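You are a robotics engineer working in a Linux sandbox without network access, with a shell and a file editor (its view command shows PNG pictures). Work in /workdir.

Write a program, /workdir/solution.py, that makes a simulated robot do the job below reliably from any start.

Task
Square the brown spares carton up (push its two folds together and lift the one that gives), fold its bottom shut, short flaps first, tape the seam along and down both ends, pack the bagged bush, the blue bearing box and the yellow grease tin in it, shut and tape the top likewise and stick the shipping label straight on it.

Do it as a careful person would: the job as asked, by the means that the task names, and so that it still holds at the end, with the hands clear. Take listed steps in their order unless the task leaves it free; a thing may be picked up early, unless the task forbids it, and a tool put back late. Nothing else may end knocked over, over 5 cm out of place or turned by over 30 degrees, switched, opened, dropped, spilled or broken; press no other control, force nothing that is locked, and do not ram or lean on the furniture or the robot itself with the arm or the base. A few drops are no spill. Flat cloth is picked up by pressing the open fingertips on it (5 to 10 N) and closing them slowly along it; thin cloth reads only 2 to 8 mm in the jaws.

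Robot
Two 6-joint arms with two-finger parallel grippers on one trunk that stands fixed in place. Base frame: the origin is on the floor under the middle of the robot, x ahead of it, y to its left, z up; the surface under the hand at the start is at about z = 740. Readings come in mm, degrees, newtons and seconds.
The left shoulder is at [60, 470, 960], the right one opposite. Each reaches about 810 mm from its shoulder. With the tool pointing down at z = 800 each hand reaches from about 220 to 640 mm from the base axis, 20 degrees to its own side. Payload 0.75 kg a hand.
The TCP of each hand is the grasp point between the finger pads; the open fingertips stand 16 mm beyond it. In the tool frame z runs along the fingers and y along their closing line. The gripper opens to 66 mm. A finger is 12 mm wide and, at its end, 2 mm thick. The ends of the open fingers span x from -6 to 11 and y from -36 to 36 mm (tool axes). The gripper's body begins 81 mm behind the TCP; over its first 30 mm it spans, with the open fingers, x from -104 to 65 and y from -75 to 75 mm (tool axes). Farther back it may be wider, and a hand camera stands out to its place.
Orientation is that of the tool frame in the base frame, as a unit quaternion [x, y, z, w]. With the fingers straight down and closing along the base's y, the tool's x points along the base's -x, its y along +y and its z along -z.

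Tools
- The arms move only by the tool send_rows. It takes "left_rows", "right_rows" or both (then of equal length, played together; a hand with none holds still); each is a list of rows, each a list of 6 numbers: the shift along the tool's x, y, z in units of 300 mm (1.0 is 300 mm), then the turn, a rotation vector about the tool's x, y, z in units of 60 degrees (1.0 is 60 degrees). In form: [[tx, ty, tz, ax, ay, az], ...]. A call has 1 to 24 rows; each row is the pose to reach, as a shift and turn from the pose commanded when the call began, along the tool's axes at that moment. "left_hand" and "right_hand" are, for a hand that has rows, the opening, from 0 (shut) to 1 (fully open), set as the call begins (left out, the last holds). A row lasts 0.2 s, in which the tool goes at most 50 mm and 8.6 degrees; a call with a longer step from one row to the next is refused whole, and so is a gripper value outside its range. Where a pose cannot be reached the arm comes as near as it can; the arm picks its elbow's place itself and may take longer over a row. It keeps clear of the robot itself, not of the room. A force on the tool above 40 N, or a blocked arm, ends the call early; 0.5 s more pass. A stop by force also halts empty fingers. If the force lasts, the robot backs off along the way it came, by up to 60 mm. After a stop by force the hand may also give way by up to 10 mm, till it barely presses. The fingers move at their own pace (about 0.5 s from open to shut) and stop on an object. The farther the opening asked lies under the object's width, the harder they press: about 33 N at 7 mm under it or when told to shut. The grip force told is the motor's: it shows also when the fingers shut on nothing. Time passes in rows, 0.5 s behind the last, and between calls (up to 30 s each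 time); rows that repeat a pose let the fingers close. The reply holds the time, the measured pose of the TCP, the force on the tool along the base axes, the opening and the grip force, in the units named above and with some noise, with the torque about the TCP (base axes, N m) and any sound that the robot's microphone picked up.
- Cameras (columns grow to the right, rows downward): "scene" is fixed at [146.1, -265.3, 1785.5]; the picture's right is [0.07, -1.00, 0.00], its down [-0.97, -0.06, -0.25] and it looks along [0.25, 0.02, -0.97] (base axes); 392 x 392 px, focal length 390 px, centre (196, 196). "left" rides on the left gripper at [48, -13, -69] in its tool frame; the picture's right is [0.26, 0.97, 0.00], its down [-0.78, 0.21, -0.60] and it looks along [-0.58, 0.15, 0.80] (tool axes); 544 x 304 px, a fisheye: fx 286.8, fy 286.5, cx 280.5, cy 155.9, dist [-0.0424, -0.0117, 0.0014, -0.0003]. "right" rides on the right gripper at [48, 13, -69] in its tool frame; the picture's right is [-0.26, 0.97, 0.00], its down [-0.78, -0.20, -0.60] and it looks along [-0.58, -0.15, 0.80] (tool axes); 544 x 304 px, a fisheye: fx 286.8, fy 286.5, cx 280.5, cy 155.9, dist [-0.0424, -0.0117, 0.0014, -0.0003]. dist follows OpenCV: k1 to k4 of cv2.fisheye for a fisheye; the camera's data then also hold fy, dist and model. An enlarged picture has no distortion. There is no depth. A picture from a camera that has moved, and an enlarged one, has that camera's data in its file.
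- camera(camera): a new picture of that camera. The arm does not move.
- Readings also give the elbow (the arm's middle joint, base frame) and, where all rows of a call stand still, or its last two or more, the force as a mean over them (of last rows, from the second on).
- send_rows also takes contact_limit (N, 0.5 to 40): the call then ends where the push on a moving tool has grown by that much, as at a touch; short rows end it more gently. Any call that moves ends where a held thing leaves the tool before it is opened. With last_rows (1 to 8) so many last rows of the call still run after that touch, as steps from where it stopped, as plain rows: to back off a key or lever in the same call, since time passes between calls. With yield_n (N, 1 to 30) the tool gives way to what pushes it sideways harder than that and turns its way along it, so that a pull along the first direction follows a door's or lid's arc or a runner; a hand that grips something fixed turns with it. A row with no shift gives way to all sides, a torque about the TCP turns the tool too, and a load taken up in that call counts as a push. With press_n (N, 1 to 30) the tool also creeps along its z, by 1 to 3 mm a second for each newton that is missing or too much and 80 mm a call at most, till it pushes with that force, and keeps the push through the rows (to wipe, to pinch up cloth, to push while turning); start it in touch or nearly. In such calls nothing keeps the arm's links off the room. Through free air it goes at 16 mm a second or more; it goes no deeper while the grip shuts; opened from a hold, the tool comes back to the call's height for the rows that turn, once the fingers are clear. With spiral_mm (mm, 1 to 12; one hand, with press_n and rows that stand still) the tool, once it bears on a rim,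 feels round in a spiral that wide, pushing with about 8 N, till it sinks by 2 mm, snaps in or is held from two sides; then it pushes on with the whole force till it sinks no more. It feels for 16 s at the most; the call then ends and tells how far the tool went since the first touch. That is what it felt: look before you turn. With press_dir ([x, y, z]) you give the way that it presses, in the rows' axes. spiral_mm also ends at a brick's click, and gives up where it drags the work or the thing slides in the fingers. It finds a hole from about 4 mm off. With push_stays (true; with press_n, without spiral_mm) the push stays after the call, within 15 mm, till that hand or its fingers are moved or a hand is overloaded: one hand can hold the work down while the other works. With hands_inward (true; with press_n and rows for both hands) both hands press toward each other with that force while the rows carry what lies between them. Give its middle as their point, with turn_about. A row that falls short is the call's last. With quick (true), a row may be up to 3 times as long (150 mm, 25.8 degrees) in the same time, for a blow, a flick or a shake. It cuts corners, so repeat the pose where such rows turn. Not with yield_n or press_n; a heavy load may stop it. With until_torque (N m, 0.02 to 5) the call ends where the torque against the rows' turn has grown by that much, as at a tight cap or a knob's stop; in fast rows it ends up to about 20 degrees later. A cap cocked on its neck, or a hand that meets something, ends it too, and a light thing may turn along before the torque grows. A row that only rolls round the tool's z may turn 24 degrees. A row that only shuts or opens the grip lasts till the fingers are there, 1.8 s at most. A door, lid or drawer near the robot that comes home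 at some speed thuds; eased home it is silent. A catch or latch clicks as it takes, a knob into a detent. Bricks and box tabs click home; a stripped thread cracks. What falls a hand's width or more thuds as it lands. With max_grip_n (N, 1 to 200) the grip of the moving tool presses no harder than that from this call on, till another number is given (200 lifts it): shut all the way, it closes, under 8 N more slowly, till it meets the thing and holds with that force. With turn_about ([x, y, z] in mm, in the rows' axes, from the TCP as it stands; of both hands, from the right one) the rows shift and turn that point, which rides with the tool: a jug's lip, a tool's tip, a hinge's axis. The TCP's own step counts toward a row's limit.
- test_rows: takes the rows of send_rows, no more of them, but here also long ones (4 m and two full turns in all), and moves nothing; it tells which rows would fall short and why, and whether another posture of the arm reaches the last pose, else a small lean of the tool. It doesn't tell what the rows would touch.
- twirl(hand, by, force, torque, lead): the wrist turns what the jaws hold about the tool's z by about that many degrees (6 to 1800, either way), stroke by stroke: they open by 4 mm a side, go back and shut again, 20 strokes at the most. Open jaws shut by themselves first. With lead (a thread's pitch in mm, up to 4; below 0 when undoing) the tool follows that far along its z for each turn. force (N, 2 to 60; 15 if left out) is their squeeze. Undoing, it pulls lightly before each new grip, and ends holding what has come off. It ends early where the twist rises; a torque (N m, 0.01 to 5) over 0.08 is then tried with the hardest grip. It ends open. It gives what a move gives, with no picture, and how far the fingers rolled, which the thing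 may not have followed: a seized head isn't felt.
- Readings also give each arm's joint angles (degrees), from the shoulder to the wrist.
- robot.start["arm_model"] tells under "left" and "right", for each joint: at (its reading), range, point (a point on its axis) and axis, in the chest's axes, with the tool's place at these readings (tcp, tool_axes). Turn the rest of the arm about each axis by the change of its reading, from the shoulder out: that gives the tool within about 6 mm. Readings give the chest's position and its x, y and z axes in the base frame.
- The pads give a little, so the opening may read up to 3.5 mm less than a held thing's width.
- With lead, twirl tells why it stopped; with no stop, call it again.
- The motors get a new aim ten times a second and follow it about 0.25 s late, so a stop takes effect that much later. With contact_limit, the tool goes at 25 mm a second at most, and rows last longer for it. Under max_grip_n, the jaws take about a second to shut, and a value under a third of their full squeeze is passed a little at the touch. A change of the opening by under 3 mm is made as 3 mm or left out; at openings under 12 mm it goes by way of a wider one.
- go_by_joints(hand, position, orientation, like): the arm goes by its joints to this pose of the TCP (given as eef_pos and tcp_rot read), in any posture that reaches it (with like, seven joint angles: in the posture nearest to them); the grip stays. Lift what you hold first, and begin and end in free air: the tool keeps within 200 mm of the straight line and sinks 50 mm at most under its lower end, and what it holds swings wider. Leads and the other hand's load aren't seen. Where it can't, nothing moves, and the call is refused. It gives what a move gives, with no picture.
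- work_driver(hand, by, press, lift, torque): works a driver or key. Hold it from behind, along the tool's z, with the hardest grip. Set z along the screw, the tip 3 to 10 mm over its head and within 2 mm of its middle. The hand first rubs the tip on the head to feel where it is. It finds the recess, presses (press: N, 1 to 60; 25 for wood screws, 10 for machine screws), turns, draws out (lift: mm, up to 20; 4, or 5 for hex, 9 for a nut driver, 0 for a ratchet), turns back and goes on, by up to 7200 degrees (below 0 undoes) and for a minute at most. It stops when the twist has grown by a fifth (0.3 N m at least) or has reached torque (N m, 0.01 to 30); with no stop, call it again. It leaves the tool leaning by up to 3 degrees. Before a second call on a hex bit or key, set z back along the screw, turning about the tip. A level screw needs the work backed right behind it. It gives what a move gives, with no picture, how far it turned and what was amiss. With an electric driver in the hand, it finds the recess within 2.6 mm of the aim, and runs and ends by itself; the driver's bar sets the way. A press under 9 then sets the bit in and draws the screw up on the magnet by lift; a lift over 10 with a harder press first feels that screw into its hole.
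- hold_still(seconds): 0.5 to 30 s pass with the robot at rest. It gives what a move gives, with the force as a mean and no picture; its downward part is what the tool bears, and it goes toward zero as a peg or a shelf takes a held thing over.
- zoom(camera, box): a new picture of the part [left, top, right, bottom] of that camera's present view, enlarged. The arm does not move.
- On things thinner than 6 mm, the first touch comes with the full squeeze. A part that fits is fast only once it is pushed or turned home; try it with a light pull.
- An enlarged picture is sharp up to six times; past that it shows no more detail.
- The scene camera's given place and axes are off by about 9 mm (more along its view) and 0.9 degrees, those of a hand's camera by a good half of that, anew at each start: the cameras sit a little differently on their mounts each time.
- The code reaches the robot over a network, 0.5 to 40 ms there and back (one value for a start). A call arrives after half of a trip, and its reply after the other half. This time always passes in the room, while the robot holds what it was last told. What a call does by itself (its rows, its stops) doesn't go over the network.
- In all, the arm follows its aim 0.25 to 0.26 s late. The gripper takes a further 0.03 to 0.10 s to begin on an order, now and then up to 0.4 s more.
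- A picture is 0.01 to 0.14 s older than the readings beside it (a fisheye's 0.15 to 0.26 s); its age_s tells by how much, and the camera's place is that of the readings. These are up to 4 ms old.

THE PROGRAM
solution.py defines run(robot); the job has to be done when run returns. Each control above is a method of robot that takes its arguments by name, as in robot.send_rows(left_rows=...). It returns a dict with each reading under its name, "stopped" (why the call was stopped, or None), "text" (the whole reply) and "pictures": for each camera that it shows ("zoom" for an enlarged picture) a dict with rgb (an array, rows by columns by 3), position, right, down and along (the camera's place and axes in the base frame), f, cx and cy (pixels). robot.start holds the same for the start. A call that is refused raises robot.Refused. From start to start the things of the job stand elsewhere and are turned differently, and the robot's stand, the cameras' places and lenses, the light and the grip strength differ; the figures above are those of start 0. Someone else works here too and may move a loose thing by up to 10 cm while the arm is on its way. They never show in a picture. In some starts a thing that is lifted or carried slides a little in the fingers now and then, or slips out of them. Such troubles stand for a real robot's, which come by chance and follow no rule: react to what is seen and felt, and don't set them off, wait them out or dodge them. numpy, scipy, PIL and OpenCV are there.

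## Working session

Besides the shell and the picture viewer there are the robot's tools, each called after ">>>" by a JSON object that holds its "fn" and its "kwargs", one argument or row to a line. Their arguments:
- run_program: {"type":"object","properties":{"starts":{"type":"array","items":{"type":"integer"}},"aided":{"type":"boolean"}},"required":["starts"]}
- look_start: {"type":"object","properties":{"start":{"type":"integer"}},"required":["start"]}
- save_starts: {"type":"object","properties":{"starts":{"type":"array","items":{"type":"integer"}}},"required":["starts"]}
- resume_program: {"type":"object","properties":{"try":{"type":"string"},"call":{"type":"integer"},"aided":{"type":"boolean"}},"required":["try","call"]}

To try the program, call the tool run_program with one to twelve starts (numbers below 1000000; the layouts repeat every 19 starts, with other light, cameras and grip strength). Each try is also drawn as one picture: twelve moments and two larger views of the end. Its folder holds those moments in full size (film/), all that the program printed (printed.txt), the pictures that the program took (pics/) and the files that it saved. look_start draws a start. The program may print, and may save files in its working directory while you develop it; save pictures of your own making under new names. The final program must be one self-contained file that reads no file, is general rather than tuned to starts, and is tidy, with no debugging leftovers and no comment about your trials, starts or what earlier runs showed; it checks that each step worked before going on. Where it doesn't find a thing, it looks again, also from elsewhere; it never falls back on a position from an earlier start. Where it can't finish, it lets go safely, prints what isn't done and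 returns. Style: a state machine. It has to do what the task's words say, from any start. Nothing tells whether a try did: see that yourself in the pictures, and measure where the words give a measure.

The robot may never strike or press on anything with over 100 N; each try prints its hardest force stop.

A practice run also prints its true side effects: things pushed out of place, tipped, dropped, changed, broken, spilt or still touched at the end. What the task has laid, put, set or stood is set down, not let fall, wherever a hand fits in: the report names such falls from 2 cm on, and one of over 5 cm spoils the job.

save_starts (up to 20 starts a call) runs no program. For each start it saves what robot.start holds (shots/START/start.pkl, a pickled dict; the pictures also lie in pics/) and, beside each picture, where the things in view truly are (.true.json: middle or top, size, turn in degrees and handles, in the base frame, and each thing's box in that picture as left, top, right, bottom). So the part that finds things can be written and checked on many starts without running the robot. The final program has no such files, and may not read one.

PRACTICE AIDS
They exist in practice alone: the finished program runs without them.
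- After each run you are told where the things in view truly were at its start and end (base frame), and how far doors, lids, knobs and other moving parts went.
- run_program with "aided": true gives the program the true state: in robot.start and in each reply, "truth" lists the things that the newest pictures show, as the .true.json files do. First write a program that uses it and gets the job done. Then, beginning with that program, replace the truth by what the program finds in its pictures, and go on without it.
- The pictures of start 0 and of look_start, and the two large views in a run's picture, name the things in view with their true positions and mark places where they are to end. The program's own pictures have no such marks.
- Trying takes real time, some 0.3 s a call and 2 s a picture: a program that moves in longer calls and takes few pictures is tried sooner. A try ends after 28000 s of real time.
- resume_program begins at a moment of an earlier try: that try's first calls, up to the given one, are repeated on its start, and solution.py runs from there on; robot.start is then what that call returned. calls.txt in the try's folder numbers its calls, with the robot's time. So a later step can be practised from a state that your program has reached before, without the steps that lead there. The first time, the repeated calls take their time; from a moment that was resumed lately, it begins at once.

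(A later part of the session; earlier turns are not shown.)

```bash
cd /workdir && cat dev/p3_see.py dev/p4_cal.py dev/p5_plan.py
```

```text
# ---------------------------------------------------------------- pictures

LENS = {hand: facing(V(47.8, 12.8 * s, -69.4), V(-0.578, -0.153 * s, 0.802), V(-0.775, -0.206 * s, -0.597))
        for hand, s in SIGN.items()}


def remount(on_tool, mount):
    return shift(*(on_tool[:3, 3] + mount[:3])) @ turn(*mount[3:]) @ shift(*-on_tool[:3, 3]) @ on_tool


def opened(mask, size=3):
    return cv2.morphologyEx(mask.astype(np.uint8), cv2.MORPH_OPEN, np.ones((size, size), np.uint8)) > 0


def grown(mask, size):
    return cv2.dilate(mask.astype(np.uint8), np.ones((size, size), np.uint8)) > 0


def crossings(score, where, most):
    """Some of the sub-pixel places at which the score changes its sign."""
    found = []
    for axis in (0, 1):
        after = np.roll(score, -1, axis)
        hit = where & (score * after < 0)
        hit[-1, :] = hit[:, -1] = False
        y, x = np.nonzero(hit)
        t = score[hit] / (score[hit] - after[hit])
        found.append(np.c_[x + t * axis, y + t * (1 - axis)] + 0.5)
    return np.random.default_rng(0).permutation(np.vstack(found))[:most]


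class View:
    """A picture with its camera."""

    def __init__(self, data):
        self.rgb = data['rgb']
        self.pose = shift(*data['position'])
        self.pose[:3, :3] = Rotation.from_matrix(np.column_stack([data[k] for k in ('right', 'down', 'along')])).as_matrix()
        self.f = V(data['f'], data.get('fy', data['f']))
        self.centre = V(data['cx'], data['cy'])
        self.dist = data.get('dist')

    def bend(self, angle):
        return 1 + sum(k * angle ** (2 * i + 2) for i, k in enumerate(self.dist))

    def project(self, points):
        p = apply(inv(self.pose), points)
        if self.dist is None:
            return self.centre + self.f * p[..., :2] / p[..., 2:]
        r = norm(p[..., :2], axis=-1, keepdims=True) + 1e-9
        angle = np.arctan2(r, p[..., 2:])
        return self.centre + self.f * p[..., :2] / r * angle * self.bend(angle)

    def rays(self, pixels):
        """Unit directions of pixels in the camera's own axes."""
        xy = (np.asarray(pixels, float) - self.centre) / self.f
        r = norm(xy, axis=-1, keepdims=True) + 1e-9
        angle = np.arctan(r)
        if self.dist is not None:
            for _ in range(9):
                angle = r / self.bend(np.minimum(angle, 1.4))
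        return np.concatenate([xy / r * np.sin(angle), np.cos(angle)], -1)

    def on_level(self, pixels, z):
        d = self.rays(pixels) @ self.pose[:3, :3].T
        return self.pose[:3, 3] + d * (z - self.pose[2, 3]) / d[..., 2:]

    def colours(self):
        """Smoothed picture, its log ratios of red and of blue to green, and its green."""
        image = cv2.GaussianBlur(self.rgb.astype(np.float32), (0, 0), 0.7) + 2
        return image, np.log(image[..., 0] / image[..., 1]), np.log(image[..., 2] / image[..., 1]), image[..., 1]

    def card_and_mat(self):
        _, red, blue, level = self.colours()
        card = (red > 0.08) & (red < 0.45) & (blue < -0.22) & (blue > -0.68) & (level > 50)
        mat = (red < -0.17) & (blue < -0.05) & (blue > -0.5) & (level > 35)
        return opened(card), opened(mat)

    def card_outline(self, most=400):
        """Rays to the places where card meets the green mat."""
        card, mat = self.card_and_mat()
        image = self.colours()[0]
        return self.rays(crossings(image[..., 0] - 0.97 * image[..., 1], grown(card, 7) & grown(mat, 7), most))


def outside(rays, quads):
    """Angle by which each ray from the origin misses the union of the quads; below 0 inside."""
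    normals = np.cross(quads, np.roll(quads, -1, 1))
    normals /= norm(normals, axis=2, keepdims=True) + 1e-12
    middle = quads.mean(1)
    middle /= norm(middle, axis=1, keepdims=True)
    normals *= -np.sign(np.einsum('qed,qd->qe', normals, middle))[..., None]
    by_edges = (rays @ normals.reshape(-1, 3).T).reshape(len(rays), len(quads), 4).max(2)
    spread = np.arccos(np.einsum('qed,qd->qe', quads / norm(quads, axis=2, keepdims=True), middle).min(1).clip(-1, 1))
    return np.maximum(by_edges, np.arccos((rays @ middle.T).clip(-1, 1)) - spread).min(1)


def slopes(function, x, step=1e-3):
    value = function(x)
    return value, np.column_stack([(function(x + d) - value) / step for d in step * np.eye(len(x))])


def robust_fit(misses, spread, widest=16.0):
    """Parameters of about this spread that make most misses (px) vanish; their covariance; the share that fits."""
    x, spread = np.zeros(len(spread)), np.asarray(spread, float)
    for scale in np.geomspace(widest, 0.5, 6):
        for _ in range(6):
            e, J = slopes(lambda v: misses(v * spread), x)
            weight = 60 / max(len(e), 1) / (scale ** 2 + e ** 2)
            H = J.T @ (J * weight[:, None]) + np.eye(len(x))
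            change = np.linalg.solve(H, J.T @ (weight * e) + x)
            x = x - change
            if np.abs(J @ change).max(initial=0) < 0.15 * scale:
                break
    return x * spread, inv(H) * np.outer(spread, spread), np.sum(np.abs(e) < 1.2) / max(len(e), 1)


# ---------------------------------------------------------------- the carton's shape

LENGTH, WIDTH, CARD, FLAP = 240.0, 170.0, 3.7, 86.0
HALF_HEIGHT = (46.8, 50.8)  # of the short and of the long walls


def panels(angle=90.0, top=(0, 0, 0, 0), bottom=(0, 0, 0, 0)):
    """Both faces of all walls and flaps: x runs along the seam, z to the top; sides left, back, right, front."""
    across = WIDTH * V(-cos(angle), sin(angle), 0)
    corners = [X * LENGTH / 2 * i + across / 2 * j for i, j in ((1, -1), (1, 1), (-1, 1), (-1, -1))]
    quads = []
    for side in range(4):
        a, b = corners[side], corners[(side + 1) % 4]
        along = unit(b - a)
        out, up = V(along[1], -along[0], 0), Z * HALF_HEIGHT[side % 2]
        for face in (0, CARD):
            quads.append(np.array([a - up, b - up, b + up, a + up]) + out * face)
            for end, fold in ((1, top[side]), (-1, bottom[side])):
                hinge = end * up + out * CARD / 2 + (out * cos(fold) + end * Z * sin(fold)) * (face - CARD / 2)
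                p, q, reach = a + 3 * along + hinge, b - 3 * along + hinge, FLAP * (end * Z * cos(fold) - out * sin(fold))
                quads.append([p, q, q + reach, p + reach])
    return np.array(quads)


def lying(x, y, yaw, angle):
    """Pose of the carton that lies on its front wall, whose middle is at x, y; yaw is the way to its top."""
    return shift(x, y, TABLE + CARD) @ turn(z=yaw) @ facing((0, 0, 0), X, Z) @ shift(*V(-cos(angle), sin(angle), 0) * WIDTH / 2)


# ---------------------------------------------------------------- calibration on the flat carton

FLAT = 2.0  # the flat carton's corner angle
FINGER = V([8, 33, 16], [-2, 33, 16], [-13, 33, -24], [18, 50, -24])  # outline of an open finger's end


def flat_carton(view):
    """Where the flat carton lies in a picture from above: x, y and yaw as in lying()."""
    card = view.card_and_mat()[0]
    labels, count = ndimage.label(grown(card, 3))
    if not count:
        return None
    rows, columns = np.nonzero(card & (labels == np.bincount(labels[card]).argmax()))
    points = view.on_level(np.c_[columns, rows] + 0.5, TABLE + 9)[:, :2]
    middle, size, yaw = cv2.minAreaRect(points.astype(np.float32))
    yaw = wrap(yaw + 90 * (size[0] > size[1]), 180)
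    if abs(max(size) - LENGTH - WIDTH) > 35 or abs(min(size) - 2 * (FLAP + HALF_HEIGHT[1])) > 30:
        return None
    guess = V(middle[0] - sin(yaw) * WIDTH / 2, middle[1] + cos(yaw) * WIDTH / 2, yaw)
    rays, shape = view.card_outline(), panels(FLAT)
    change, _, share = robust_fit(lambda v: outside(rays, apply(inv(view.pose) @ lying(*guess + v, FLAT), shape))
                                  * view.f[0], (10, 10, 3))
    return guess + change


def camera_by_carton(view, carton):
    """The camera's pose that explains the flat carton's outline, and its covariance; None if none does."""
    rays, quads = view.card_outline(), apply(carton, panels(FLAT))
    change, cover, share = robust_fit(lambda v: outside(rays, apply(inv(view.pose @ small(v)), quads)) * view.f[0],
                                      (25, 25, 25, 4, 4, 4), 30)
    return (view.pose @ small(change), cover) if share > 0.65 and len(rays) > 150 else None


def fingertip_rays(views):
    """Rays to the middle of each open fingertip, from pictures that show them against changing things."""
    view = views[0]
    level = cv2.GaussianBlur(np.percentile([v.rgb.max(2) for v in views], 75, axis=0).astype(np.float32), (0, 0), 0.6)
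    low, high = cv2.erode(level, np.ones((5, 5))), cv2.dilate(level, np.ones((5, 5)))
    rays = view.rays(crossings(level - (low + high) / 2, (high > 1.7 * low) & (high > low + 30), 9000))
    found = []
    for side in (1, -1):
        quad = apply(inv(view.on_tool), FINGER * V(1, side, 1))
        change = np.zeros(3)
        for cone, widest in ((11, 12), (6, 2)):
            near = rays[rays @ unit(quad[:2].mean(0) + change) > cos(cone)]
            step, _, share = robust_fit(lambda v: outside(near, quad[None] + change + v) * view.f[0], (4, 4, 2), widest)
            change = change + step
        if share > 0.6:
            found.append((FINGER[:2].mean(0) * V(1, side, 1), unit(quad[:2].mean(0) + change)))
    return found


def adjust(rig, place, scene, sights, tips):
    """Fit the arms' errors, the cameras' mounts and the carton's place to all that was seen; returns that place."""
    arm_spread = [1.5, 1, 1, 4, 3, 3, 3, 3, 3, 0.35, 0.35, 0.35, 4, 4, 3]
    spread = V(*arm_spread, *arm_spread, 12, 12, 15, 1, 1, 1, 30, 30, 3)
    whiten = {}
    for hand in HANDS:
        for i, (view, _, cover) in enumerate(sights[hand]):
            play = slopes(lambda d: local(view.pose, forward(hand, view.joints + d) @ view.on_tool), np.zeros(6))[1]
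            whiten[hand, i] = inv(np.linalg.cholesky(cover + 0.04 * play @ play.T + np.diag([1, 1, 1, .01, .01, .01])))
    seat = View(rig.scene_given).pose

    def misses(v):
        x = v * spread
        moved = lying(*place + x[36:], FLAT) @ inv(lying(*place, FLAT))
        out = [v, np.linalg.solve(np.linalg.cholesky(scene[2]),
                                  local(moved @ scene[1], seat @ small(x[30:36]) @ inv(seat) @ scene[0]))]
        for hand, errors in zip(HANDS, x[:30].reshape(2, -1)):
            offset, mount, base = np.split(errors, [6, 12])
            for i, (view, seen, _) in enumerate(sights[hand]):
                lens = remount(view.on_tool, mount)
                expected = shift(*base) @ forward(hand, view.joints + offset) @ lens
                out.append(whiten[hand, i] @ local(moved @ seen, expected))
            out += [(unit(apply(inv(remount(LENS[hand], mount)), point)) - ray) / 0.005 for point, ray in tips[hand]]
        return np.concatenate(out)

    fit = least_squares(misses, np.zeros(len(spread)), loss='soft_l1', f_scale=2, ftol=1e-3)
    x = fit.x * spread
    for hand, errors in zip(HANDS, x[:30].reshape(2, -1)):
        rig.arm[hand].offset, rig.arm[hand].mount, rig.arm[hand].base = np.split(errors, [6, 12])
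    rig.scene_mount = x[30:36]
    return place + x[36:], fit.cost


def viewpoints(arm, target, count=7):
    """Poses in widely different postures from which the hand's camera sees the target."""
    chance, found = np.random.default_rng(0), []
    for _ in range(2000):
        lean, side, roll, distance = chance.uniform([0, 0, -130, 280], [65, 360, 130, 520])
        T = turn(lean * cos(side), lean * sin(side)) @ turn(z=roll) @ DOWN
        sight = T[:3, :3] @ unit(LENS[arm.hand][:3, 2] + V(0.25, 0, 0.1))
        T[:3, 3] = target - sight * distance - apply(T, LENS[arm.hand][:3, 3])
        q = arm.solve(T, room=8)
        if q is not None and sight[2] < -0.5 and q[4] > 15 and T[2, 3] > 910 and 250 < T[0, 3] < 500:
            wrist = links(arm.hand, q)[2][:3, 3]
            if wrist[2] > 1030 and wrist[0] > 200:
                found.append((q, T, distance))
    found = [c[:2] for c in sorted(found, key=lambda c: c[2])[:35]]
    chosen = found[:1]
    while 0 < len(chosen) < min(count, len(found)):
        chosen.append(max(found, key=lambda c: min(norm((c[0] - q) * V(2, 2, 2, 1, 1, 0.5)) for q, _ in chosen)))
    return [T for _, T in sorted(chosen, key=lambda c: c[0][5])]


PARK = {'left': shift(280, 470, 1050) @ DOWN, 'right': shift(170, -720, 1050) @ DOWN}


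def calibrate(rig):
    """Learn how the arms and cameras truly sit; returns the flat carton's place."""
    for arm in rig.arm.values():
        arm.offset, arm.mount, arm.base = np.zeros(6), np.zeros(6), np.zeros(3)
    rig.scene_mount = np.zeros(6)
    for hand in HANDS:
        rig.jump(hand, PARK[hand])
    place = flat_carton(rig.see('scene'))
    if place is None:
        raise Trouble('the flat carton is not in view')
    middle = lying(*place, FLAT)[:3, 3]
    view = rig.look(middle, 600)
    place = flat_carton(view)
    scene = place is not None and camera_by_carton(view, lying(*place, FLAT))
    if not scene:
        raise Trouble('the carton does not look flat')
    sights, tips = {}, {}
    for hand in HANDS:
        views = []
        for T in viewpoints(rig.arm[hand], middle):
            rig.jump(hand, T)
            rig.stay([hand], 1)
            views.append(rig.see(hand))
        rig.jump(hand, PARK[hand])
        fits = [camera_by_carton(v, lying(*place, FLAT)) for v in views]
        sights[hand] = [(v, *fit) for v, fit in zip(views, fits) if fit]
        if len(sights[hand]) < 5:
            raise Trouble(f'the {hand} camera did not make out the carton')
        tips[hand] = fingertip_rays(views)
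    again = outside(rig.look(middle, 600).card_outline(), apply(inv(scene[0]) @ lying(*place, FLAT), panels(FLAT)))
    if np.mean(np.abs(again) < 0.002) < 0.6:
        raise Trouble('the carton was moved')
    place, cost = adjust(rig, place, (view.pose, *scene), sights, tips)
    say('CAL', place, 'cost', round(cost), [(len(sights[h]), len(tips[h])) for h in HANDS], *[np.r_[a.offset, a.base, a.mount[:3]] for a in rig.arm.values()])  # DEV
    return place


# ---------------------------------------------------------------- keeping clear of things

HULL = V([0, 55, -95, 22], [0, -55, -95, 22], [0, 20, -100, 25], [0, -20, -100, 25], [0, 0, -140, 36], [0, 0, -195, 38],
         [-78, 0, -132, 28], [-45, 0, -135, 25], [48, 0, -75, 18])  # the hand as balls: x, y, z, radius


def block(pose, *size):
    """An obstacle: a box about this pose."""
    return inv(pose), V(*size) / 2


FIXED = [block(shift(400, 0, TABLE - 500), 3000, 3000, 1000), block(shift(-72, 0, 800), 500, 1300, 64)]


def gaps(balls, blocks):
    """Distance from the nearest of the balls to each block."""
    out = []
    for frame, half in blocks:
        p = np.abs(apply(frame, balls[:, :3])) - half
        out.append((norm(np.maximum(p, 0), axis=1) + np.minimum(p.max(1), 0) - balls[:, 3]).min())
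    return np.array(out)


def hand_hull(tool, opening=66, tips=True):
    fingers = [(2, side * (opening / 2 + radius * 0.6), z, radius) for side in (1, -1)
               for z, radius in ((8, 6), (-10, 9), (-32, 14), (-58, 19))[2 - 2 * tips:]]
    balls = np.vstack([HULL, fingers])
    balls[:, :3] = apply(tool, balls[:, :3])
    return balls


def hull(arm, q, opening=66, tips=False):
    """Balls that fill the forearm and the hand at these joint readings."""
    _, elbow, fore, _, tool = links(arm.hand, q + arm.offset)
    forearm = np.c_[np.linspace(elbow[:3, 3], fore[:3, 3], 6), np.full(6, 38)]
    load = np.c_[apply(tool, arm.load[:, :3]), arm.load[:, 3]][:len(arm.load) * tips]
    return np.vstack([hand_hull(tool, opening, tips), forearm, load]) + np.r_[arm.base, 0]


def apart(some, others):
    return (norm(some[:, None, :3] - others[:, :3], axis=2) - some[:, None, 3] - others[:, 3]).min()


def dense(way, step=35, swing=10):
    out = [way[0]]
    for A, B in zip(way, way[1:]):
        leg = local(A, B)
        count = int(max(norm(leg[:3]) / step, norm(leg[3:]) / swing)) + 1
        out += [A @ small(leg * j / count) for j in range(1, count + 1)]
    return out


def rate(arm, way, blocks, opening=66, start=None):
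    """How awkward the way is in the arm's best posture for it, and the joints at its start."""
    way, best = dense(way), (np.inf, None)
    for first in [q - arm.offset for q in inverse(arm.hand, shift(*-arm.base) @ way[0])] if start is None else [start]:
        path = [first]
        for T in way:
            path.append(arm.solve(T, path[-1], 4))
            if path[-1] is None:
                break
        else:
            path = np.array(path[1:])
            room = gaps(np.vstack([hull(arm, q, opening) for q in path]), FIXED + blocks).min()
            jolt = np.abs(np.diff(path, axis=0)).max(initial=0)
            cost = (2 * jolt + 2 * max(0, 25 - np.abs(path[:, 4]).min()) + max(0, 20 - min(map(margin, path)))
                    + 2 * max(0, 32 - path[:, 2].min()) + 0.05 * np.abs(path[:, 3:]).mean(0).sum() + 4 * max(0, 20 - room))
            if room > 0 and jolt < 45 and cost < best[0]:
                best = cost, path[0]
    return best


def choose(arm, make, options, blocks=(), opening=66):
    """The option whose way make(*option) is least awkward; its cost; the joints at the way's start."""
    (cost, q), option = min(((rate(arm, make(*option), list(blocks), opening), option) for option in options),
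                            key=lambda entry: entry[0][0])
    if q is None:
        raise Trouble(f'the {arm.hand} arm finds no clear way to do it')
    say('CHOSE', arm.hand, V(*option), round(cost), q.round())  # DEV
    return option, cost, q


def choose_both(rig, make, options, blocks, openings):
    """The least awkward ways make(hand, *option) on which the hands keep apart; the joints at their starts."""
    rated = {}
    for hand in HANDS:
        ways = [make(hand, *option) for option in options[hand]]
        rated[hand] = [(*rate(rig.arm[hand], way, list(blocks), openings[hand]), way, option)
                       for way, option in zip(ways, options[hand])]
    best = np.inf, None
    for pair in itertools.product(*([entry for entry in rated[hand] if entry[1] is not None] for hand in HANDS)):
        left, right = pair[0][2], pair[1][2]
        room = min(apart(hand_hull(left[min(i, len(left) - 1)], openings['left']), hand_hull(right[min(i, len(right) - 1)], openings['right']))
                   for i in range(max(len(left), len(right))))
        cost = pair[0][0] + pair[1][0] + 3 * max(0, 20 - room)
        if room > 3 and cost < best[0]:
            best = cost, pair, room
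    if best[1] is None:
        raise Trouble('the arms find no clear way to do it')
    say('CHOSE', *[(V(*e[3]), round(e[0]), e[1].round()) for e in best[1]], 'room', round(best[2]))  # DEV
    return ({hand: entry[i] for hand, entry in zip(HANDS, best[1])} for i in (2, 1))


def travel(rig, hand, T, q, blocks):
    """Go through free air to the pose T with the joints q, by way of higher places where needed."""
    arm = rig.arm[hand]
    other = hull(rig.arm[HANDS[hand == 'left']], rig.arm[HANDS[hand == 'left']].read, tips=True)
    blocks = FIXED + list(blocks)

    def room(a, b):
        balls = np.vstack([hull(arm, a + (b - a) * t, rig.width(hand), True)
                           for t in np.linspace(0, 1, int(np.abs(b - a).max() / 8) + 3)[1:-1]])
        return min(gaps(balls, blocks).min(), apart(balls, other))

    def raised(p, by):
        return V(p[0], max(p[1] - by, -60), *p[2:])

    here, park = arm.goal, arm.solve(PARK[hand], V(0, 0, 90, 0, 90, 0))
    routes = [[q]] + [[raised(p, by), q] for by in (15, 30) for p in (here, q)]
    routes += [[raised(here, by), raised(q, by), q] for by in (15, 30, 45)] + [[park, q], [raised(here, 30), park, raised(q, 30), q]]
    best = None
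    for route in routes:
        least = min(room(a, b) for a, b in zip([here] + route, route))
        if best is None or least > best[0] + 3:
            best = least, route
        if least > 20:
            break
    if best[0] < 0:
        raise Trouble(f'the {hand} arm finds no clear way there')
    for p in best[1]:
        rig.jump(hand, shift(*arm.base) @ forward(hand, p + arm.offset), p)
```

```bash
cd /workdir && cat dev/p6_act.py dev/harness.py dev/e14.py dev/e6.py dev/e13.py dev/mk.sh dev/dry.py dev/rep.sh
```

```text
# ---------------------------------------------------------------- handling the carton
# A stance is a pose on the table under the carton's middle: x across the seam, y along it to the left.

SIDE = {'left': 1, 'right': -1}
END = LENGTH / 2 + CARD  # from the middle to an end wall's outer face
NO_PUSH = np.zeros(3)


def tips_at(point, along, closing):
    """The pose whose fingertips have their middle at the point."""
    return facing(point, along, closing) @ shift(-3, 0, -16)


def on_end(hand, spot, roll, lean, flip):
    """Both fingertips on an end wall at spot (x, z); the hand leans to the side that is roll from z towards x."""
    s = SIDE[hand]
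    return tips_at(V(spot[0], s * (END + 5 * abs(sin(lean))), spot[1]),
                   -s * Y * cos(lean) - V(sin(roll), 0, cos(roll)) * sin(lean), flip * s * V(cos(roll), 0, -sin(roll)))


def carton_block(stance, height, depth=WIDTH + 2 * CARD):
    return block(stance @ shift(z=height / 2), depth, 2 * END, height)


def turn_carton(rig, start, end, extents, angle, spot, blocks):
    """Squeeze the carton by its end walls, turn it about its length and set it down.

    start and end are level poses at its body's middle; extents are its least and greatest x and z from there."""
    corners = V(*[(x, 0, z) for x in extents[:2] for z in extents[2:]])
    shares = np.linspace(0, 1, int(abs(angle) / 15) + 1)
    swing = local(start, end)[5]
    frames = []
    for t in shares:
        T = turn(z=bearing(start[:2, 0]) + swing * t) @ turn(y=angle * t)
        T[:2, 3] = start[:2, 3] * (1 - t) + end[:2, 3] * t
        T[2, 3] = TABLE + 20 + 10 * sin(180 * t) - apply(T, corners)[:, 2].min()
        frames.append(T)
    frames = [start] + frames + [end @ turn(y=angle)]
    shares = np.r_[0, shares, 1]
    ways, joints = {}, {}
    for hand in HANDS:
        def make(roll, first, last, flip):
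            way = [T @ on_end(hand, spot, roll, first + (last - first) * t, flip) for T, t in zip(frames, shares)]
            before, after = (shift(*frames[i][:3, 1] * SIDE[hand] * 25) @ way[i] for i in (0, -1))
            return [shift(z=70) @ before, before] + way + [after, shift(z=70) @ after]

        if abs(angle) > 135:
            options = [(roll, first, -last, flip) for roll in (0, -15, 15) for first in (20, 35) for last in (30, 45) for flip in (1, -1)]
        else:
            options = [(roll * np.sign(angle), lean, lean, flip) for roll in (-30, -45, -60) for lean in (15, 23, 30) for flip in (1, -1)]
        option, _, joints[hand] = choose(rig.arm[hand], make, options, blocks, 60)
        ways[hand] = make(*option)
    carton = block(start @ shift((extents[0] + extents[1]) / 2, 0, (extents[2] + extents[3]) / 2),
                   extents[1] - extents[0], 2 * END, extents[3] - extents[2])
    for hand in HANDS:
        travel(rig, hand, ways[hand][0], joints[hand], blocks + [carton])

    def squeeze(T, force):
        return {hand: -SIDE[hand] * force * T[:3, 1] for hand in HANDS}

    rig.move({hand: ways[hand][1] for hand in HANDS}, grip=dict.fromkeys(HANDS, 60))
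    rig.move({hand: ways[hand][2] for hand in HANDS}, step=8)
    rig.stay(HANDS, 4, push=squeeze(start, 14))
    show(rig, 'squeeze')  # DEV
    rig.move({hand: ways[hand][3:-3] for hand in HANDS}, step=16, swing=4.5, push=squeeze(end, 14))
    show(rig, 'turned'); pic(rig, 't'); walls(rig); say('   want', apply(frames[-2], V([0, 121.85, 0], [0, -121.85, 0])).ravel())  # DEV
    rig.move({hand: shift(z=-2) @ ways[hand][-3] for hand in HANDS}, step=6)
    rig.stay(HANDS, 2, push=squeeze(end, 0))
    rig.move({hand: ways[hand][-2:] for hand in HANDS}, step=20)


def short_flap(hand, hinge, fold, radius):
    """A point on a short flap's outer face, and the way into that face."""
    s = SIDE[hand]
    normal = V(0, s * cos(fold), sin(fold))
    return V(0, s * (LENGTH / 2 - radius * sin(fold)), hinge + radius * cos(fold)) + CARD * normal, -normal


def fold_short_flaps(rig, stance, hinge, blocks):
    """Lay both short flaps over at once, so that their pushes cancel."""
    folds, ways = (-15, 10, 30, 50, 70, 90), {}
    for hand in HANDS:
        def make(lean, flip):
            s, way = SIDE[hand], []
            for fold in folds:
                point = short_flap(hand, hinge, fold, 70 - fold / 20)[0] + Y * s * 5 * cos(fold) + Z * 5 * sin(lean) * sin(fold)
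                way.append(stance @ tips_at(point, V(0, -s * sin(lean), -cos(lean)), flip * s * X))
            return [shift(z=50) @ way[0]] + way + way[-2:1:-1] + [shift(*stance[:3, 1] * s * 30 + Z * 70) @ way[2]]

        option, _, q = choose(rig.arm[hand], make, [(lean, 1) for lean in (30, 40)] + [(lean, -1) for lean in (15, 25, 35)], blocks, 30)
        ways[hand] = make(*option)
        travel(rig, hand, ways[hand][0], q, blocks + [carton_block(stance, hinge + 90)])

    def push(fold, force):
        return {hand: force * stance[:3, :3] @ short_flap(hand, hinge, fold, 0)[1] for hand in HANDS}

    rig.move({hand: ways[hand][1] for hand in HANDS}, grip=dict.fromkeys(HANDS, 30))
    rig.move({hand: ways[hand][2] for hand in HANDS}, step=12, push=push(10, 3))
    rig.move({hand: ways[hand][3:7] for hand in HANDS}, step=13, push=push(90, 4.5))
    show(rig, 'shorts')  # DEV
    rig.move({hand: ways[hand][7:] for hand in HANDS}, step=30, push=push(0, 0))


def crease_short_flap(rig, stance, hinge, side, blocks):
    """Pinch a short flap against its wall with the right hand, so that it springs back only to level."""
    s = SIDE[side]

    def pose(inner, opening, flip):
        return stance @ tips_at(V(0, inner[1] + s * (opening / 2 + 1), inner[2]), -Z, flip * Y)

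    def make(flip):
        points = [short_flap(side, hinge, fold, 54)[0] for fold in (35, 50, 70, 90)]
        way = [pose(point + Z * (35 if i == 0 else 0), 66, flip) for i, point in enumerate(points)]
        way += [pose(V(0, s * (END + gap - opening - 1), hinge - depth), opening, flip)
                for opening, gap, depth in ((66, 4, 15), (48, 3, 26), (30, 1, 28), (11, 0, 28))]
        return way + [way[-2], shift(z=140) @ way[-2]]

    option, _, q = choose(rig.arm['right'], make, [(1,), (-1,)], blocks)
    way = make(*option)
    travel(rig, 'right', way[0], q, blocks + [carton_block(stance, hinge + 40)] + upright_flaps(stance, hinge + 4))
    rig.grip({'right': 66}, 2)
    rig.move({'right': way[1:5]}, step=10, push={'right': -5 * Z})
    show(rig, 'down', ['right'])  # DEV
    for T, opening, force in zip(way[5:8], (48, 30, 0), (5, 2, 0)):
        rig.move({'right': T}, step=6, grip={'right': opening}, push={'right': -force * Z})
        show(rig, 'pinch', ['right'])  # DEV
    rig.move({'right': way[8:]}, step=20, grip={'right': 40})


def upright_flaps(stance, hinge):
    return [block(stance @ shift(side * (WIDTH + CARD) / 2, 0, hinge + FLAP / 2), CARD, LENGTH - 6, FLAP) for side in (1, -1)]


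def long_flap(side, hinge, fold, radius):
    """A point on a long flap's outer face, and the way into that face."""
    normal = V(side * cos(fold), 0, sin(fold))
    return V(side * (WIDTH / 2 - radius * sin(fold)), 0, hinge + radius * cos(fold)) + CARD * normal, -normal


def fold_long_flaps(rig, stance, hinge, blocks):
    """Lay both long flaps over at once; the left hand ends holding both down."""
    openings = dict.fromkeys(HANDS, 0)

    def make(hand, lean, flip):
        s = SIDE[hand]
        points = [long_flap(s, hinge, fold, radius)[0] + V(s * out, 30 - s * 20, 3 * sin(fold)) for fold, radius, out in
                  ((-12, 78, 8), (10, 70, 8), (30, 62, 4), (50, 62, 2), (70, 63, 1), (90, 64, 0))]
        points.insert(0, points[0] + V(0, s * 20, 55))
        if hand == 'left':
            points += points[5:2:-1] + [V(x, y, hinge + CARD + z) for x, y, z in ((50, 70, 95), (14, 85, 80), (14, 85, 30), (0, 85, 3))]
        return [stance @ tips_at(point, V(0, -s * sin(lean), -cos(lean)), flip * s * X) for point in points]

    options = {'left': [(48, 1), (55, 1)], 'right': [(48, 1), (55, 1)]}
    ways, joints = choose_both(rig, make, options, blocks, openings)
    for hand in HANDS:
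        travel(rig, hand, ways[hand][0], joints[hand], blocks + [carton_block(stance, hinge + FLAP)])

    def push(fold, force):
        return {hand: force * stance[:3, :3] @ long_flap(SIDE[hand], hinge, fold, 0)[1] - 5 * cos(fold) * Z for hand in HANDS}

    rig.move({hand: ways[hand][1] for hand in HANDS}, grip=openings)
    rig.move({hand: ways[hand][2] for hand in HANDS}, step=12, push=push(10, 5))
    rig.move({hand: ways[hand][3:5] for hand in HANDS}, step=12, push=push(50, 7))
    rig.move({hand: ways[hand][5:7] for hand in HANDS}, step=12, push=push(90, 8))
    show(rig, 'longs')  # DEV
    rig.move({'left': ways['left'][7:12]}, step=25, push={'left': NO_PUSH})
    rig.move({'left': ways['left'][11:12] * 2 + ways['left'][12:]}, step=12, grip={'left': 66})
    rig.stay(['left'], 3, push={'left': -10 * Z})
    rig.move({'right': shift(*stance[:3, :3] @ V(-50, -50, 80)) @ rig.aim('right')}, push={'right': NO_PUSH})
    show(rig, 'hold')  # DEV


# ---------------------------------------------------------------- the tape gun
# Its frame lies in the roll's middle: x runs to the roller's end, z is up while it lies on the table.

ROLLER, ROLLER_RADIUS, GUN_WEIGHT = V(104, -60, 0), 12.0, 5.0
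GUN = V([0, 0, 0, 60], [95, -50, 0, 35], [-170, -27, 0, 25])  # the gun as balls


def gun_grip(tilt, flip):
    return shift(-72, -27, -11) @ turn(y=-tilt) @ DOWN @ turn(z=flip)


def gun_at(y, z, lean, x=0.0):
    """The gun on its roller in a stance's frame, ready to roll to the left."""
    return shift(x, y, z) @ turn(x=-lean) @ facing((0, 0, 0), -X, -Y) @ shift(*-ROLLER)


def gun_push(gun, grip, force):
    """What the hand exerts to bear the gun and to press its roller with this force."""
    hand = (gun @ grip)[:3, 3]
    torque = np.cross(apply(gun, ROLLER) - hand, force) + np.cross(gun[:3, 3] - hand, GUN_WEIGHT * Z)
    return np.r_[force + GUN_WEIGHT * Z, torque / 1000]


def stroke(top):
    """The roller's way: y, z, the gun's lean."""
    off = END + ROLLER_RADIUS
    return [(-off - 50, top + 25, 5), (-off - 30, top - 55, 5), (-off, top - 55, 5), (-off, top + 12, 8), (-60, top + 12, 20),
            (20, top + 12, 20), (off, top + 12, 50), (off, top - 60, 50), (off, top - 60, 30), (off + 35, top - 50, 30)]


def take_gun(rig, gun, stance, top, blocks):
    """Pick the gun up in the grip that suits the stroke and bring it to the stroke's start; returns that grip."""
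    arm, rated = rig.arm['right'], []
    for grip in [gun_grip(tilt, flip) for tilt in (35, 45) for flip in (180,)]:
        way = [shift(z=150) @ gun @ grip, gun @ grip @ shift(z=-60), gun @ grip]
        first, q = rate(arm, way, blocks, 45)
        second, p = rate(arm, [stance @ gun_at(*point) @ grip for point in stroke(top)], blocks, 22)
        rated.append((first / 2 + second, grip, way, q, p))
    cost, grip, way, q, p = min(rated, key=lambda entry: entry[0])
    if cost == np.inf:
        raise Trouble('no grip on the tape gun suits the stroke')
    say('GUN', [round(min(r[0], 999)) for r in rated], q.round(), p.round())  # DEV
    travel(rig, 'right', way[0], q, blocks + [carton_block(stance, top)])
    rig.move({'right': way[1]}, grip={'right': 48})
    rig.move({'right': way[2]}, step=10, push={'right': -2 * Z})
    show(rig, 'at', ['right'])  # DEV
    rig.grip({'right': 0}, 6)
    rig.move({'right': shift(z=30) @ way[2]}, step=8, push={'right': gun_push(gun, grip, NO_PUSH)})
    inhand(rig, grip)  # DEV
    start = stance @ gun_at(*stroke(top)[0])
    lifted = shift(z=150) @ way[2]
    upright = facing(V(400, -500, 1100), -Z, lifted[:3, 1])
    swing = (bearing((start @ grip)[:3, 1]) - bearing(upright[:3, 1])) % 360
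    rig.move({'right': [lifted, upright]}, step=25, swing=5)
    inhand(rig, grip)  # DEV
    turns = [shift(*upright[:3, 3]) @ turn(z=swing * t) @ shift(*-upright[:3, 3]) @ upright for t in (1 / 3, 2 / 3, 1)]
    rig.move({'right': turns}, swing=6, push={'right': gun_push(turns[-1] @ inv(grip), grip, NO_PUSH)})
    inhand(rig, grip)  # DEV
    rig.move({'right': start @ grip}, step=25, swing=5, push={'right': gun_push(start, grip, NO_PUSH)})
    inhand(rig, grip)  # DEV
    return grip

# ================= DEV HARNESS
import pickle, base64, traceback, time
np.set_printoptions(precision=1, suppress=True, linewidth=250)
LOG=open('log.txt','w')
def say(*a): print(*a,file=LOG,flush=True)
class Spy:
    def __init__(s,robot,n=0): s.r=robot; s.n=n; s.start=robot.start; s.Refused=robot.Refused; s.truth={t['name']:t for t in robot.start.get('truth') or []}; s.fresh=[]; s.raw=[]; s.t=0
    def __getattr__(s,k):
        f=getattr(s.r,k)
        def call(**kw):
            s.n+=1
            r=f(**kw); s.t=r.get('t',s.t); s.text=r.get('text')
            if r.get('truth'): s.fresh=r['truth']; s.truth.update({t['name']:t for t in r['truth']})
            if r.get('stopped'): say('  STOP #%d'%s.n,r['stopped'][:160])
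            for key in r:
                if 'sound' in key and r[key]: say('  SOUND #%d'%s.n,r[key])
            return r
        return call
def pack(o):
    if isinstance(o,(Arm,View)): return ('@',type(o).__name__,pack(o.__dict__))
    if isinstance(o,dict): return {k:pack(v) for k,v in o.items() if k not in('robot','rig')}
    return o
def unpack(o):
    if isinstance(o,tuple) and len(o)==3 and isinstance(o[0],str) and o[0]=='@':
        x=globals()[o[1]].__new__(globals()[o[1]]); x.__dict__.update(unpack(o[2])); return x
    if isinstance(o,dict): return {k:unpack(v) for k,v in o.items()}
    return o
def save(g,name,state=None):
    pickle.dump((g.robot.n,pack(g.__dict__),pack(state)),open('ck_'+name+'.pkl','wb')); say('CHECKPOINT',name,'call',g.robot.n,'t',g.robot.t)
def begin(robot):
    """returns rig, state (None when starting afresh)"""
    if CK:
        here=V(*robot.start['left_eef_pos'],*robot.start['right_eef_pos'])
        cks=[pickle.loads(base64.b64decode(c)) for c in CK]
        far=lambda c:norm(V(*c[1]['reading']['left_eef_pos'],*c[1]['reading']['right_eef_pos'])-here)
        c=min(cks,key=far)
        if far(c)<5 or robot.start.get('t',0)>1:
            g=Rig.__new__(Rig); g.__dict__.update(unpack(c[1])); g.robot=Spy(robot,c[0]); g.note(robot.start); say('resumed',round(far(c),1)); return g,unpack(c[2])
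    return Rig(Spy(robot)),None
def calibrated(g):
    """calibration, from the cache where this start is known"""
    here=V(*g.robot.start['left_eef_pos'],*g.robot.start['right_eef_pos'])
    for sig,S,arms,sm,place in pickle.loads(base64.b64decode(KNOWN)):
        if norm(sig-here)<1:
            for h in HANDS: g.arm[h].offset,g.arm[h].mount,g.arm[h].base=arms[h]
            g.scene_mount=sm; g.S=S; return place
    g.S=None; place=calibrate(g)
    pickle.dump((here,{h:(a.offset,a.mount,a.base) for h,a in g.arm.items()},g.scene_mount,place),open('cal.pkl','wb'))
    return place
def show(g,tag='',hands=HANDS):
    for h in hands:
        P,A=g.pose(h),g.aim(h)
        say(f'#{g.robot.n} {tag} {h[0]} p',P[:3,3].round().astype(int),'e',P[:3,3]-A[:3,3],rotvec(P@inv(A)),'F',g.force(h).round().astype(int),'w',g.width(h),'q',g.arm[h].read.round().astype(int))
def keep(v,name):
    cv2.imwrite(name+'.png',v.rgb[:,:,::-1]); pickle.dump(pack(v),open(name+'.pkl','wb')); return v
def tr(g,tag=''):
    out=[]
    for t in sorted(g.robot.fresh,key=lambda t:t['name']):
        n=t['name'].replace('brown spares ','').replace('carton ','')
        if 'now' in t: out.append(''.join(w[0] for w in n.split())+f"={t['now']:.0f}")
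        elif n in('carton',) or 'tape' in n: out.append(f"{n}@{V(*t['centre']).astype(int)} y{t.get('yaw')} t{t.get('tilt')}")
    say('   TRUTH',tag,' '.join(out))
def run(robot):
    try: main(*begin(robot))
    except Exception: say(traceback.format_exc()); print('EXC')
def gaze(h,target,direction,dist,y):
    """pose whose camera looks at target along direction"""
    c=LENS[h]; T=facing((0,0,0),direction,y)@inv(facing((0,0,0),c[:3,2],Y))
    T[:3,3]=V(*target)-unit(direction)*dist-T[:3,:3]@c[:3,3]; return T
def zoomat(g,h,point,size):
    v=g.see(h); u=v.project(point); k=min(size/2*v.f[0]/norm(point-v.pose[:3,3]),150)
    u=np.clip(u,k,V(544,304)-k)
    return g.picture(h,g.robot.zoom(camera=h,box=np.r_[u-k,u+k].tolist())['pictures']['zoom'])
def pic(g,name,p=(340,-170,900),size=520):
    keep(g.look(V(*p),size),name); tr(g,name)
def stance(g,guess):
    t={t['name'][20:]:V(*t['centre']) for t in g.robot.fresh if 'centre' in t}
    if not all(k in t for k in ('left wall','right wall')): say('no truth'); return guess
    m=(t['left wall']+t['right wall'])/2; return shift(m[0],m[1],740)@turn(z=bearing(t['left wall']-t['right wall'])-90)
def walls(g):
    say('   WALLS',*[f"{t['name'][20:]}={V(*t['centre'])}" for t in g.robot.fresh if t['name'].endswith('wall') and 'centre' in t])
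B=[block(shift(526,80,777),120,118,75),block(shift(261,49,755),50,50,30),block(shift(369,117,760),42,42,40)]
GB=[block(shift(399,-566,769)@turn(z=10),307,125,58)]
class Tape:
    def __init__(s,g,S,top,H): s.g,s.S,s.top,s.H=g,S,top,H
    def go(s,ps,F=(0,0),step=8):
        g,S,H=s.g,s.S,s.H; Gs=[S@gun_at(p[0],s.top+p[1],*p[2:]) for p in ps]
        g.move({'right':[G@H for G in Gs]},step=step,swing=5,push={'right':gun_push(Gs[-1],H,S[:3,:3]@V(0,*F))})
        say('#',g.robot.n,V(*ps[-1]),'roller',apply(inv(S)@g.pose('right')@inv(H),ROLLER)-s.top*Z,'F',S[:3,:3].T@g.force('right'),'T',S[:3,:3].T@V(*g.reading['right_torque'])*10,'w',g.width('right'),'L',apply(inv(S),g.pose('left')[:3,3]).round(),(S[:3,:3].T@g.force('left')).round())
def inhand(g,H):
    G=g.pose('right')@inv(H)
    for cam in ('scene','right','left'):
        g.look(G[:3,3],400) if cam=='scene' else g.see(cam)
        t=[t for t in g.robot.fresh if 'gun' in t['name']]
        if t:
            t=t[0]; a=apply(inv(G),V(*t['centre']))-V(-38,-10,0); b=apply(inv(G),V(*t['handles'][0]))-V(-131.4,-27,0)
            say('   INHAND',cam,'mid',a,'handle',b,'roller~',a+(a-b)*1.5,'w',g.width('right'),g.reading['right_grasp_force'],'q',g.arm['right'].read.round()); return
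    say('   INHAND none',g.width('right'))

def main(g,st):
    S=st['S']; top=191.3
    def both(n): keep(g.see('left'),n+'l'); inhand(g,H); pic(g,n+'s',(340,-140,930),420)
    G=shift(399,-566,769)@turn(z=10)@shift(38,10)
    H=take_gun(g,G,S,top,B); t=Tape(g,S,top,H)
    both('a'); save(g,'gun',dict(S=S,G=G,H=H))
    t.go([(-160,-55,5)],step=15); t.go([(-137,-55,5)],step=5); t.go([(-135.7,-55,5)]*3,(2.5,0))
    t.go([(-135.7,-3,5)],(2.5,0))
    t.go([(-123.7-12*cos(a),-3+15*sin(a),8) for a in (30,60,90)],(1,-1)); both('b')
    t.go([(-110,12,10)],(0,-6))
    t.go([(-60,12,15),(10,12,15)],(0,-8)); both('c'); save(g,'mid',dict(S=S,G=G,H=H))
def phi(g,F,name=None):
    v=g.look(F[:3,3]+V(0,-40,60),560); t={t['name']:t for t in g.robot.fresh}
    if name: keep(v,name)
    l=t.get('brown spares carton left wall'); b=t.get('brown spares carton back wall'); c=t.get('brown spares carton')
    return (l and l['now'], b and (round(180-b['now'],1),b['centre']))
def square(g,F):
    def L(y,z,a): return F@shift(0,y,z)@turn(x=-a)@turn(z=-90)@DOWN@shift(x=2)@TIP
    def R(y,z,a): return F@shift(0,y,z)@turn(x=a)@turn(z=90)@DOWN@shift(x=5,z=11)@shift(z=-11)@shift(z=11)@TIP@shift(z=0)
    CON=V(-5.4,0,5)   # contact on the right finger
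    def R(y,z,a): return F@shift(0,y,z)@turn(x=a)@turn(z=90)@DOWN@shift(*-CON)
    def corner(h): return apply(inv(F)@g.pose(h),V(-2,0,16) if h=='left' else CON)
    def st(tag,*a): say('  ',tag,corner('left'),corner('right'),g.force('left').round(),g.force('right').round(),*a)
    g.jump('left',L(140,150,20)); g.jump('right',R(-310,150,0))
    g.move({'left':L(130,30,22),'right':R(-302,40,0)},grip={'left':36,'right':36})
    yA=120; aL=24; zr=14
    g.move({'left':L(yA+5,10*sin(aL)+10,aL),'right':R(yA-422,20,0)})
    g.move({'left':L(yA+5,10*sin(aL)-2,aL),'right':R(yA-422,zr,0)},step=4); zl=corner('left')[2]; st('down')
    g.move({'left':L(yA+5,zl-1,aL),'right':R(yA-397,zr,0)},step=4,push={'left':V(0,0,-6)}); st('contact')
    yA=corner('left')[1]; yC=corner('right')[1]
    g.move({'left':[L(yA,zl-1,aL)]*4,'right':R(yC,zr,0)},push={'left':V(0,-8,-6),'right':V(0,8,0)})
    g.move({'left':L(yA,zl-1,aL),'right':R(yC,zr+14,0)},step=6); st('lifted')
    g.stay(HANDS,6,push={'left':V(0,-20,-7),'right':V(0,20,-1)}); st('20N')
    g.move({'left':L(yA,zl-1,aL),'right':R(yC+3,zr+60,0)},step=6); st('up')
    for Fq in (24,27,30):
        if corner('left')[1]-corner('right')[1]<yA-yC-13: break
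        g.stay(HANDS,2,push={'left':V(0,-Fq,-6),'right':V(0,Fq,-Fq*0.15)}); st(Fq)
    else: return
    def arc(p,d=0): return R(yC-d+170*(1-cos(p)),170*sin(p)+7.4,np.interp(p,[40,80,110,150],[0,-25,-25,-45]))
    g.move({'left':[L(yA,zl-1,aL)]*2,'right':arc(25)},push={'left':V(0,-5,-6),'right':V(0,5,-1)}); st('25',phi(g,F,'a25'))
    g.move({'left':L(yA,zl+2,aL),'right':[arc(p) for p in np.linspace(25,45,4)[1:]]},step=15,push={'left':V(0,-2,0),'right':V(0,2,0)}); st(45,phi(g,F,'a45'))
    d=170 if g.S==15 else 110
    g.move({'left':L(yA-d,zl+4,35),'right':arc(45,d)},step=12); st('shifted',phi(g,F,'a46'))
    g.move({'left':L(yA-d,zl+4,35),'right':[arc(p,d) for p in np.linspace(45,80,6)[1:]]},step=15,push={'left':V(0,-3,0),'right':V(0,3,0)}); st(80,phi(g,F,'a80'))
    g.stay(HANDS,push={'right':V(0,3,-7)})
    g.move({'left':[L(yA-d+60,60,35),L(yA+100,250,10)]},push={'left':V(0,0,0)},step=20); st('alone',phi(g,F,'a81'))
    save(g,'alone',dict(F=F,yC=yC,d=d))
    over(g,F,yC,d,PM if g.S==15 else 135)
def over(g,F,yC,d,p1):
    CON=V(-5.4,0,5)
    def R(y,z,a): return F@shift(0,y,z)@turn(x=a)@turn(z=90)@DOWN@shift(*-CON)
    def arc(p,d=0): return R(yC-d+170*(1-cos(p)),170*sin(p)+7.4,np.interp(p,[40,80,110,135,170],[0,-25,-25,-30,-20]))
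    def st(tag,*a): say('  ',tag,apply(inv(F)@g.pose('right'),CON),g.force('right').round(),*a)
    g.move({'right':[arc(p,d) for p in np.linspace(80,100,4)]},step=15,push={'right':V(0,3,-7)})
    g.move({'right':[arc(p,d) for p in np.linspace(100,p1,7)[1:]]},step=15,push={'right':V(0,1,-3)}); st(p1,phi(g,F))
    if g.S==13:
        g.move({'right':arc(135,d)},step=5); g.stay(['right'],6,push={'right':V(0,14,-24)}); st('pressed',phi(g,F)); g.stay(['right'],3,push={'right':V(0,1,-3)})
    for a,b in ((p1,100),(100,75),(75,45)):
        g.move({'right':[arc(p,d) for p in np.linspace(a,b,5)[1:]]},step=12,push={'right':V(0,1,0)}); st(b,phi(g,F))
    save(g,'sq',dict(F=F))
PM=130
def main(g,st):
    import os; say(os.getcwd())
    if st: return over(g,st['F'],st['yC'],st['d'],PM)
    x,y,yaw=calibrated(g); F=shift(x,y,TABLE)@turn(z=yaw)
    square(g,F)
def gunat(p,lean):
    T=np.eye(4); T[:3,:3]=np.column_stack([-Z,-Y,-X]); return shift(*p)@turn(x=-lean)@T@shift(-104,60)
H=shift(-84,-27,-6)@turn(y=-36)@DOWN
def takegun(g,B):
    g.jump('right',PARK['right']); g.look(V(449,-566,780),380); t=g.robot.truth.get('red tape gun',dict(centre=(399,-566,769),yaw=10)); G=shift(*t['centre'])@turn(z=t['yaw'])@shift(38,10)
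    g.jump('right',G@H@shift(z=-120)); g.move({'right':G@H@shift(z=-40)},grip={'right':50}); g.move({'right':G@H},step=10)
    g.grip({'right':0},6)
    g.move({'right':shift(z=40)@G@H},step=8,push={'right':5*Z}); g.move({'right':shift(z=200)@G@H},step=25);show(g,'lift',['right'])
    return G
B=[block(shift(526,80,777),120,118,75),block(shift(399,-566,769)@turn(z=10),307,125,58),block(shift(261,49,755),50,50,30),block(shift(369,117,760),42,42,40)]
def main(g,st):
    S=shift(340,-175,740)@turn(z=24)
    g.move({'right':shift(0,-20,60)@g.aim('right')},push={'right':V(0,0,0)})
    turn_carton(g,shift(370,-247,828.7)@turn(z=1),S@shift(z=136.8),(-136.8,136.8,-88.7,88.7),90,(0,30),B); pic(g,'a'); S=stance(g,S); save(g,'stood',dict(S=S))
    fold_short_flaps(g,S,183.6,B); pic(g,'b'); S=stance(g,S); g.jump('left',PARK['left']); save(g,'half',dict(S=S))
    crease_short_flap(g,S,183.6,'left',B); pic(g,'c'); S=stance(g,S)
    crease_short_flap(g,S,183.6,'right',B); pic(g,'d'); S=stance(g,S); save(g,'shorts',dict(S=S))
    fold_long_flaps(g,S,187.6,B); pic(g,'e')
    G=takegun(g,B); pic(g,'f'); S=stance(g,S)
    g.move({'right':S@gunat((0,-190,215),0)@H},step=25,swing=5); pic(g,'g'); keep(g.see('left'),'h'); save(g,'gun',dict(S=S,G=G))
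#!/bin/bash
# mk.sh exp.py [checkpoint.pkl ...]
cd /workdir; cat dev/p[0-9]_*.py dev/harness.py > solution.py; X=$1; shift
echo "CK=[" >> solution.py; for c in "$@"; do echo "'$(base64 -w0 $c)'," >> solution.py; done; echo "]" >> solution.py
python3 dev/cache.py >> solution.py; cat $X >> solution.py; python3 -m py_compile solution.py
# dry.py [start] : run solution.py against a kinematic mock
import sys,pickle,base64,os,numpy as np
os.chdir('/workdir/tmp'); ns={'__name__':'x'}; exec(compile(open('/workdir/solution.py').read(),'solution.py','exec'),ns); globals().update({k:v for k,v in ns.items() if k!='__name__'})
S=int(sys.argv[1]); st=pickle.load(open(f'/workdir/shots/{S}/start.pkl','rb'))
import json
TR={}
for c in ('left','right','scene'): TR.update({t['name']:t for t in json.load(open(f'/workdir/shots/{S}/pics/000_{c}.true.json'))['things']})
class Mock:
    class Refused(Exception): pass
    def __init__(s):
        s.start=dict(st,truth=list(TR.values())); s.t=0
        if CK:
            c=pickle.loads(base64.b64decode(CK[int(sys.argv[2]) if len(sys.argv)>2 else 0])); s.start.update(c[1]['reading']); s.q={h:c[1]['arm'][h][2]['sent'].copy() for h in HANDS}
        else: s.q={h:np.delete(V(*st[h+'_joint angles']),2) for h in HANDS}
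        s.worst={h:(999,None) for h in HANDS}; s.n=0
    def rep(s,**k):
        r={'t':s.t,'stopped':None,'text':'','pictures':dict(st['pictures'],zoom=st['pictures']['scene'])}; s.n+=1
        for h in HANDS:
            r[h+'_joint angles']=np.insert(s.q[h]+sag(s.q[h]),2,0).tolist(); r[h+'_force']=[0,0,0]; r[h+'_torque']=[0,0,0]; r[h+'_grip_width']=20; r[h+'_eef_pos']=forward(h,s.q[h])[:3,3]
        return r
    def send_rows(s,**k):
        for h in HANDS:
            if h+'_rows' in k:
                T0=forward(h,s.q[h]); n=len(k[h+'_rows'])
                for r in k[h+'_rows']:
                    q=min(inverse(h,T0@small(V(*r)*np.repeat([300,60],3))),key=lambda q:np.abs(q-s.q[h]).sum())
                    if np.abs(q-s.q[h]).max()>22: print('  BIG STEP',s.n,h,s.q[h].round(),q.round())
                    s.q[h]=q
        s.t+=0.2*n+0.5; return s.rep()
    def go_by_joints(s,hand,like,**k): s.q[hand]=np.delete(V(*like),2); s.t+=2.5; return s.rep()
    def __getattr__(s,k): return lambda **kw:s.rep()
m=Mock(); ns['run'](m); ns['LOG'].close(); L=open('log.txt').read().splitlines()
print('\n'.join(l[:170] for l in L if 'TRUTH' not in l and (len(sys.argv)>3 or not l.startswith(('#','  '))or 'File' in l))); print('t',round(m.t),'calls',m.n)
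#!/bin/bash
cd /workdir; rm -f tmp/a.png; N=$(ls runs | tail -1 | cut -c1-3); date; for R in runs/${N}_*; do echo == $R; cat $R/log.txt | cut -c1-${CUT:-220}; done; [ -n "$1" ] && python3 dev/mont.py last "$@"
```

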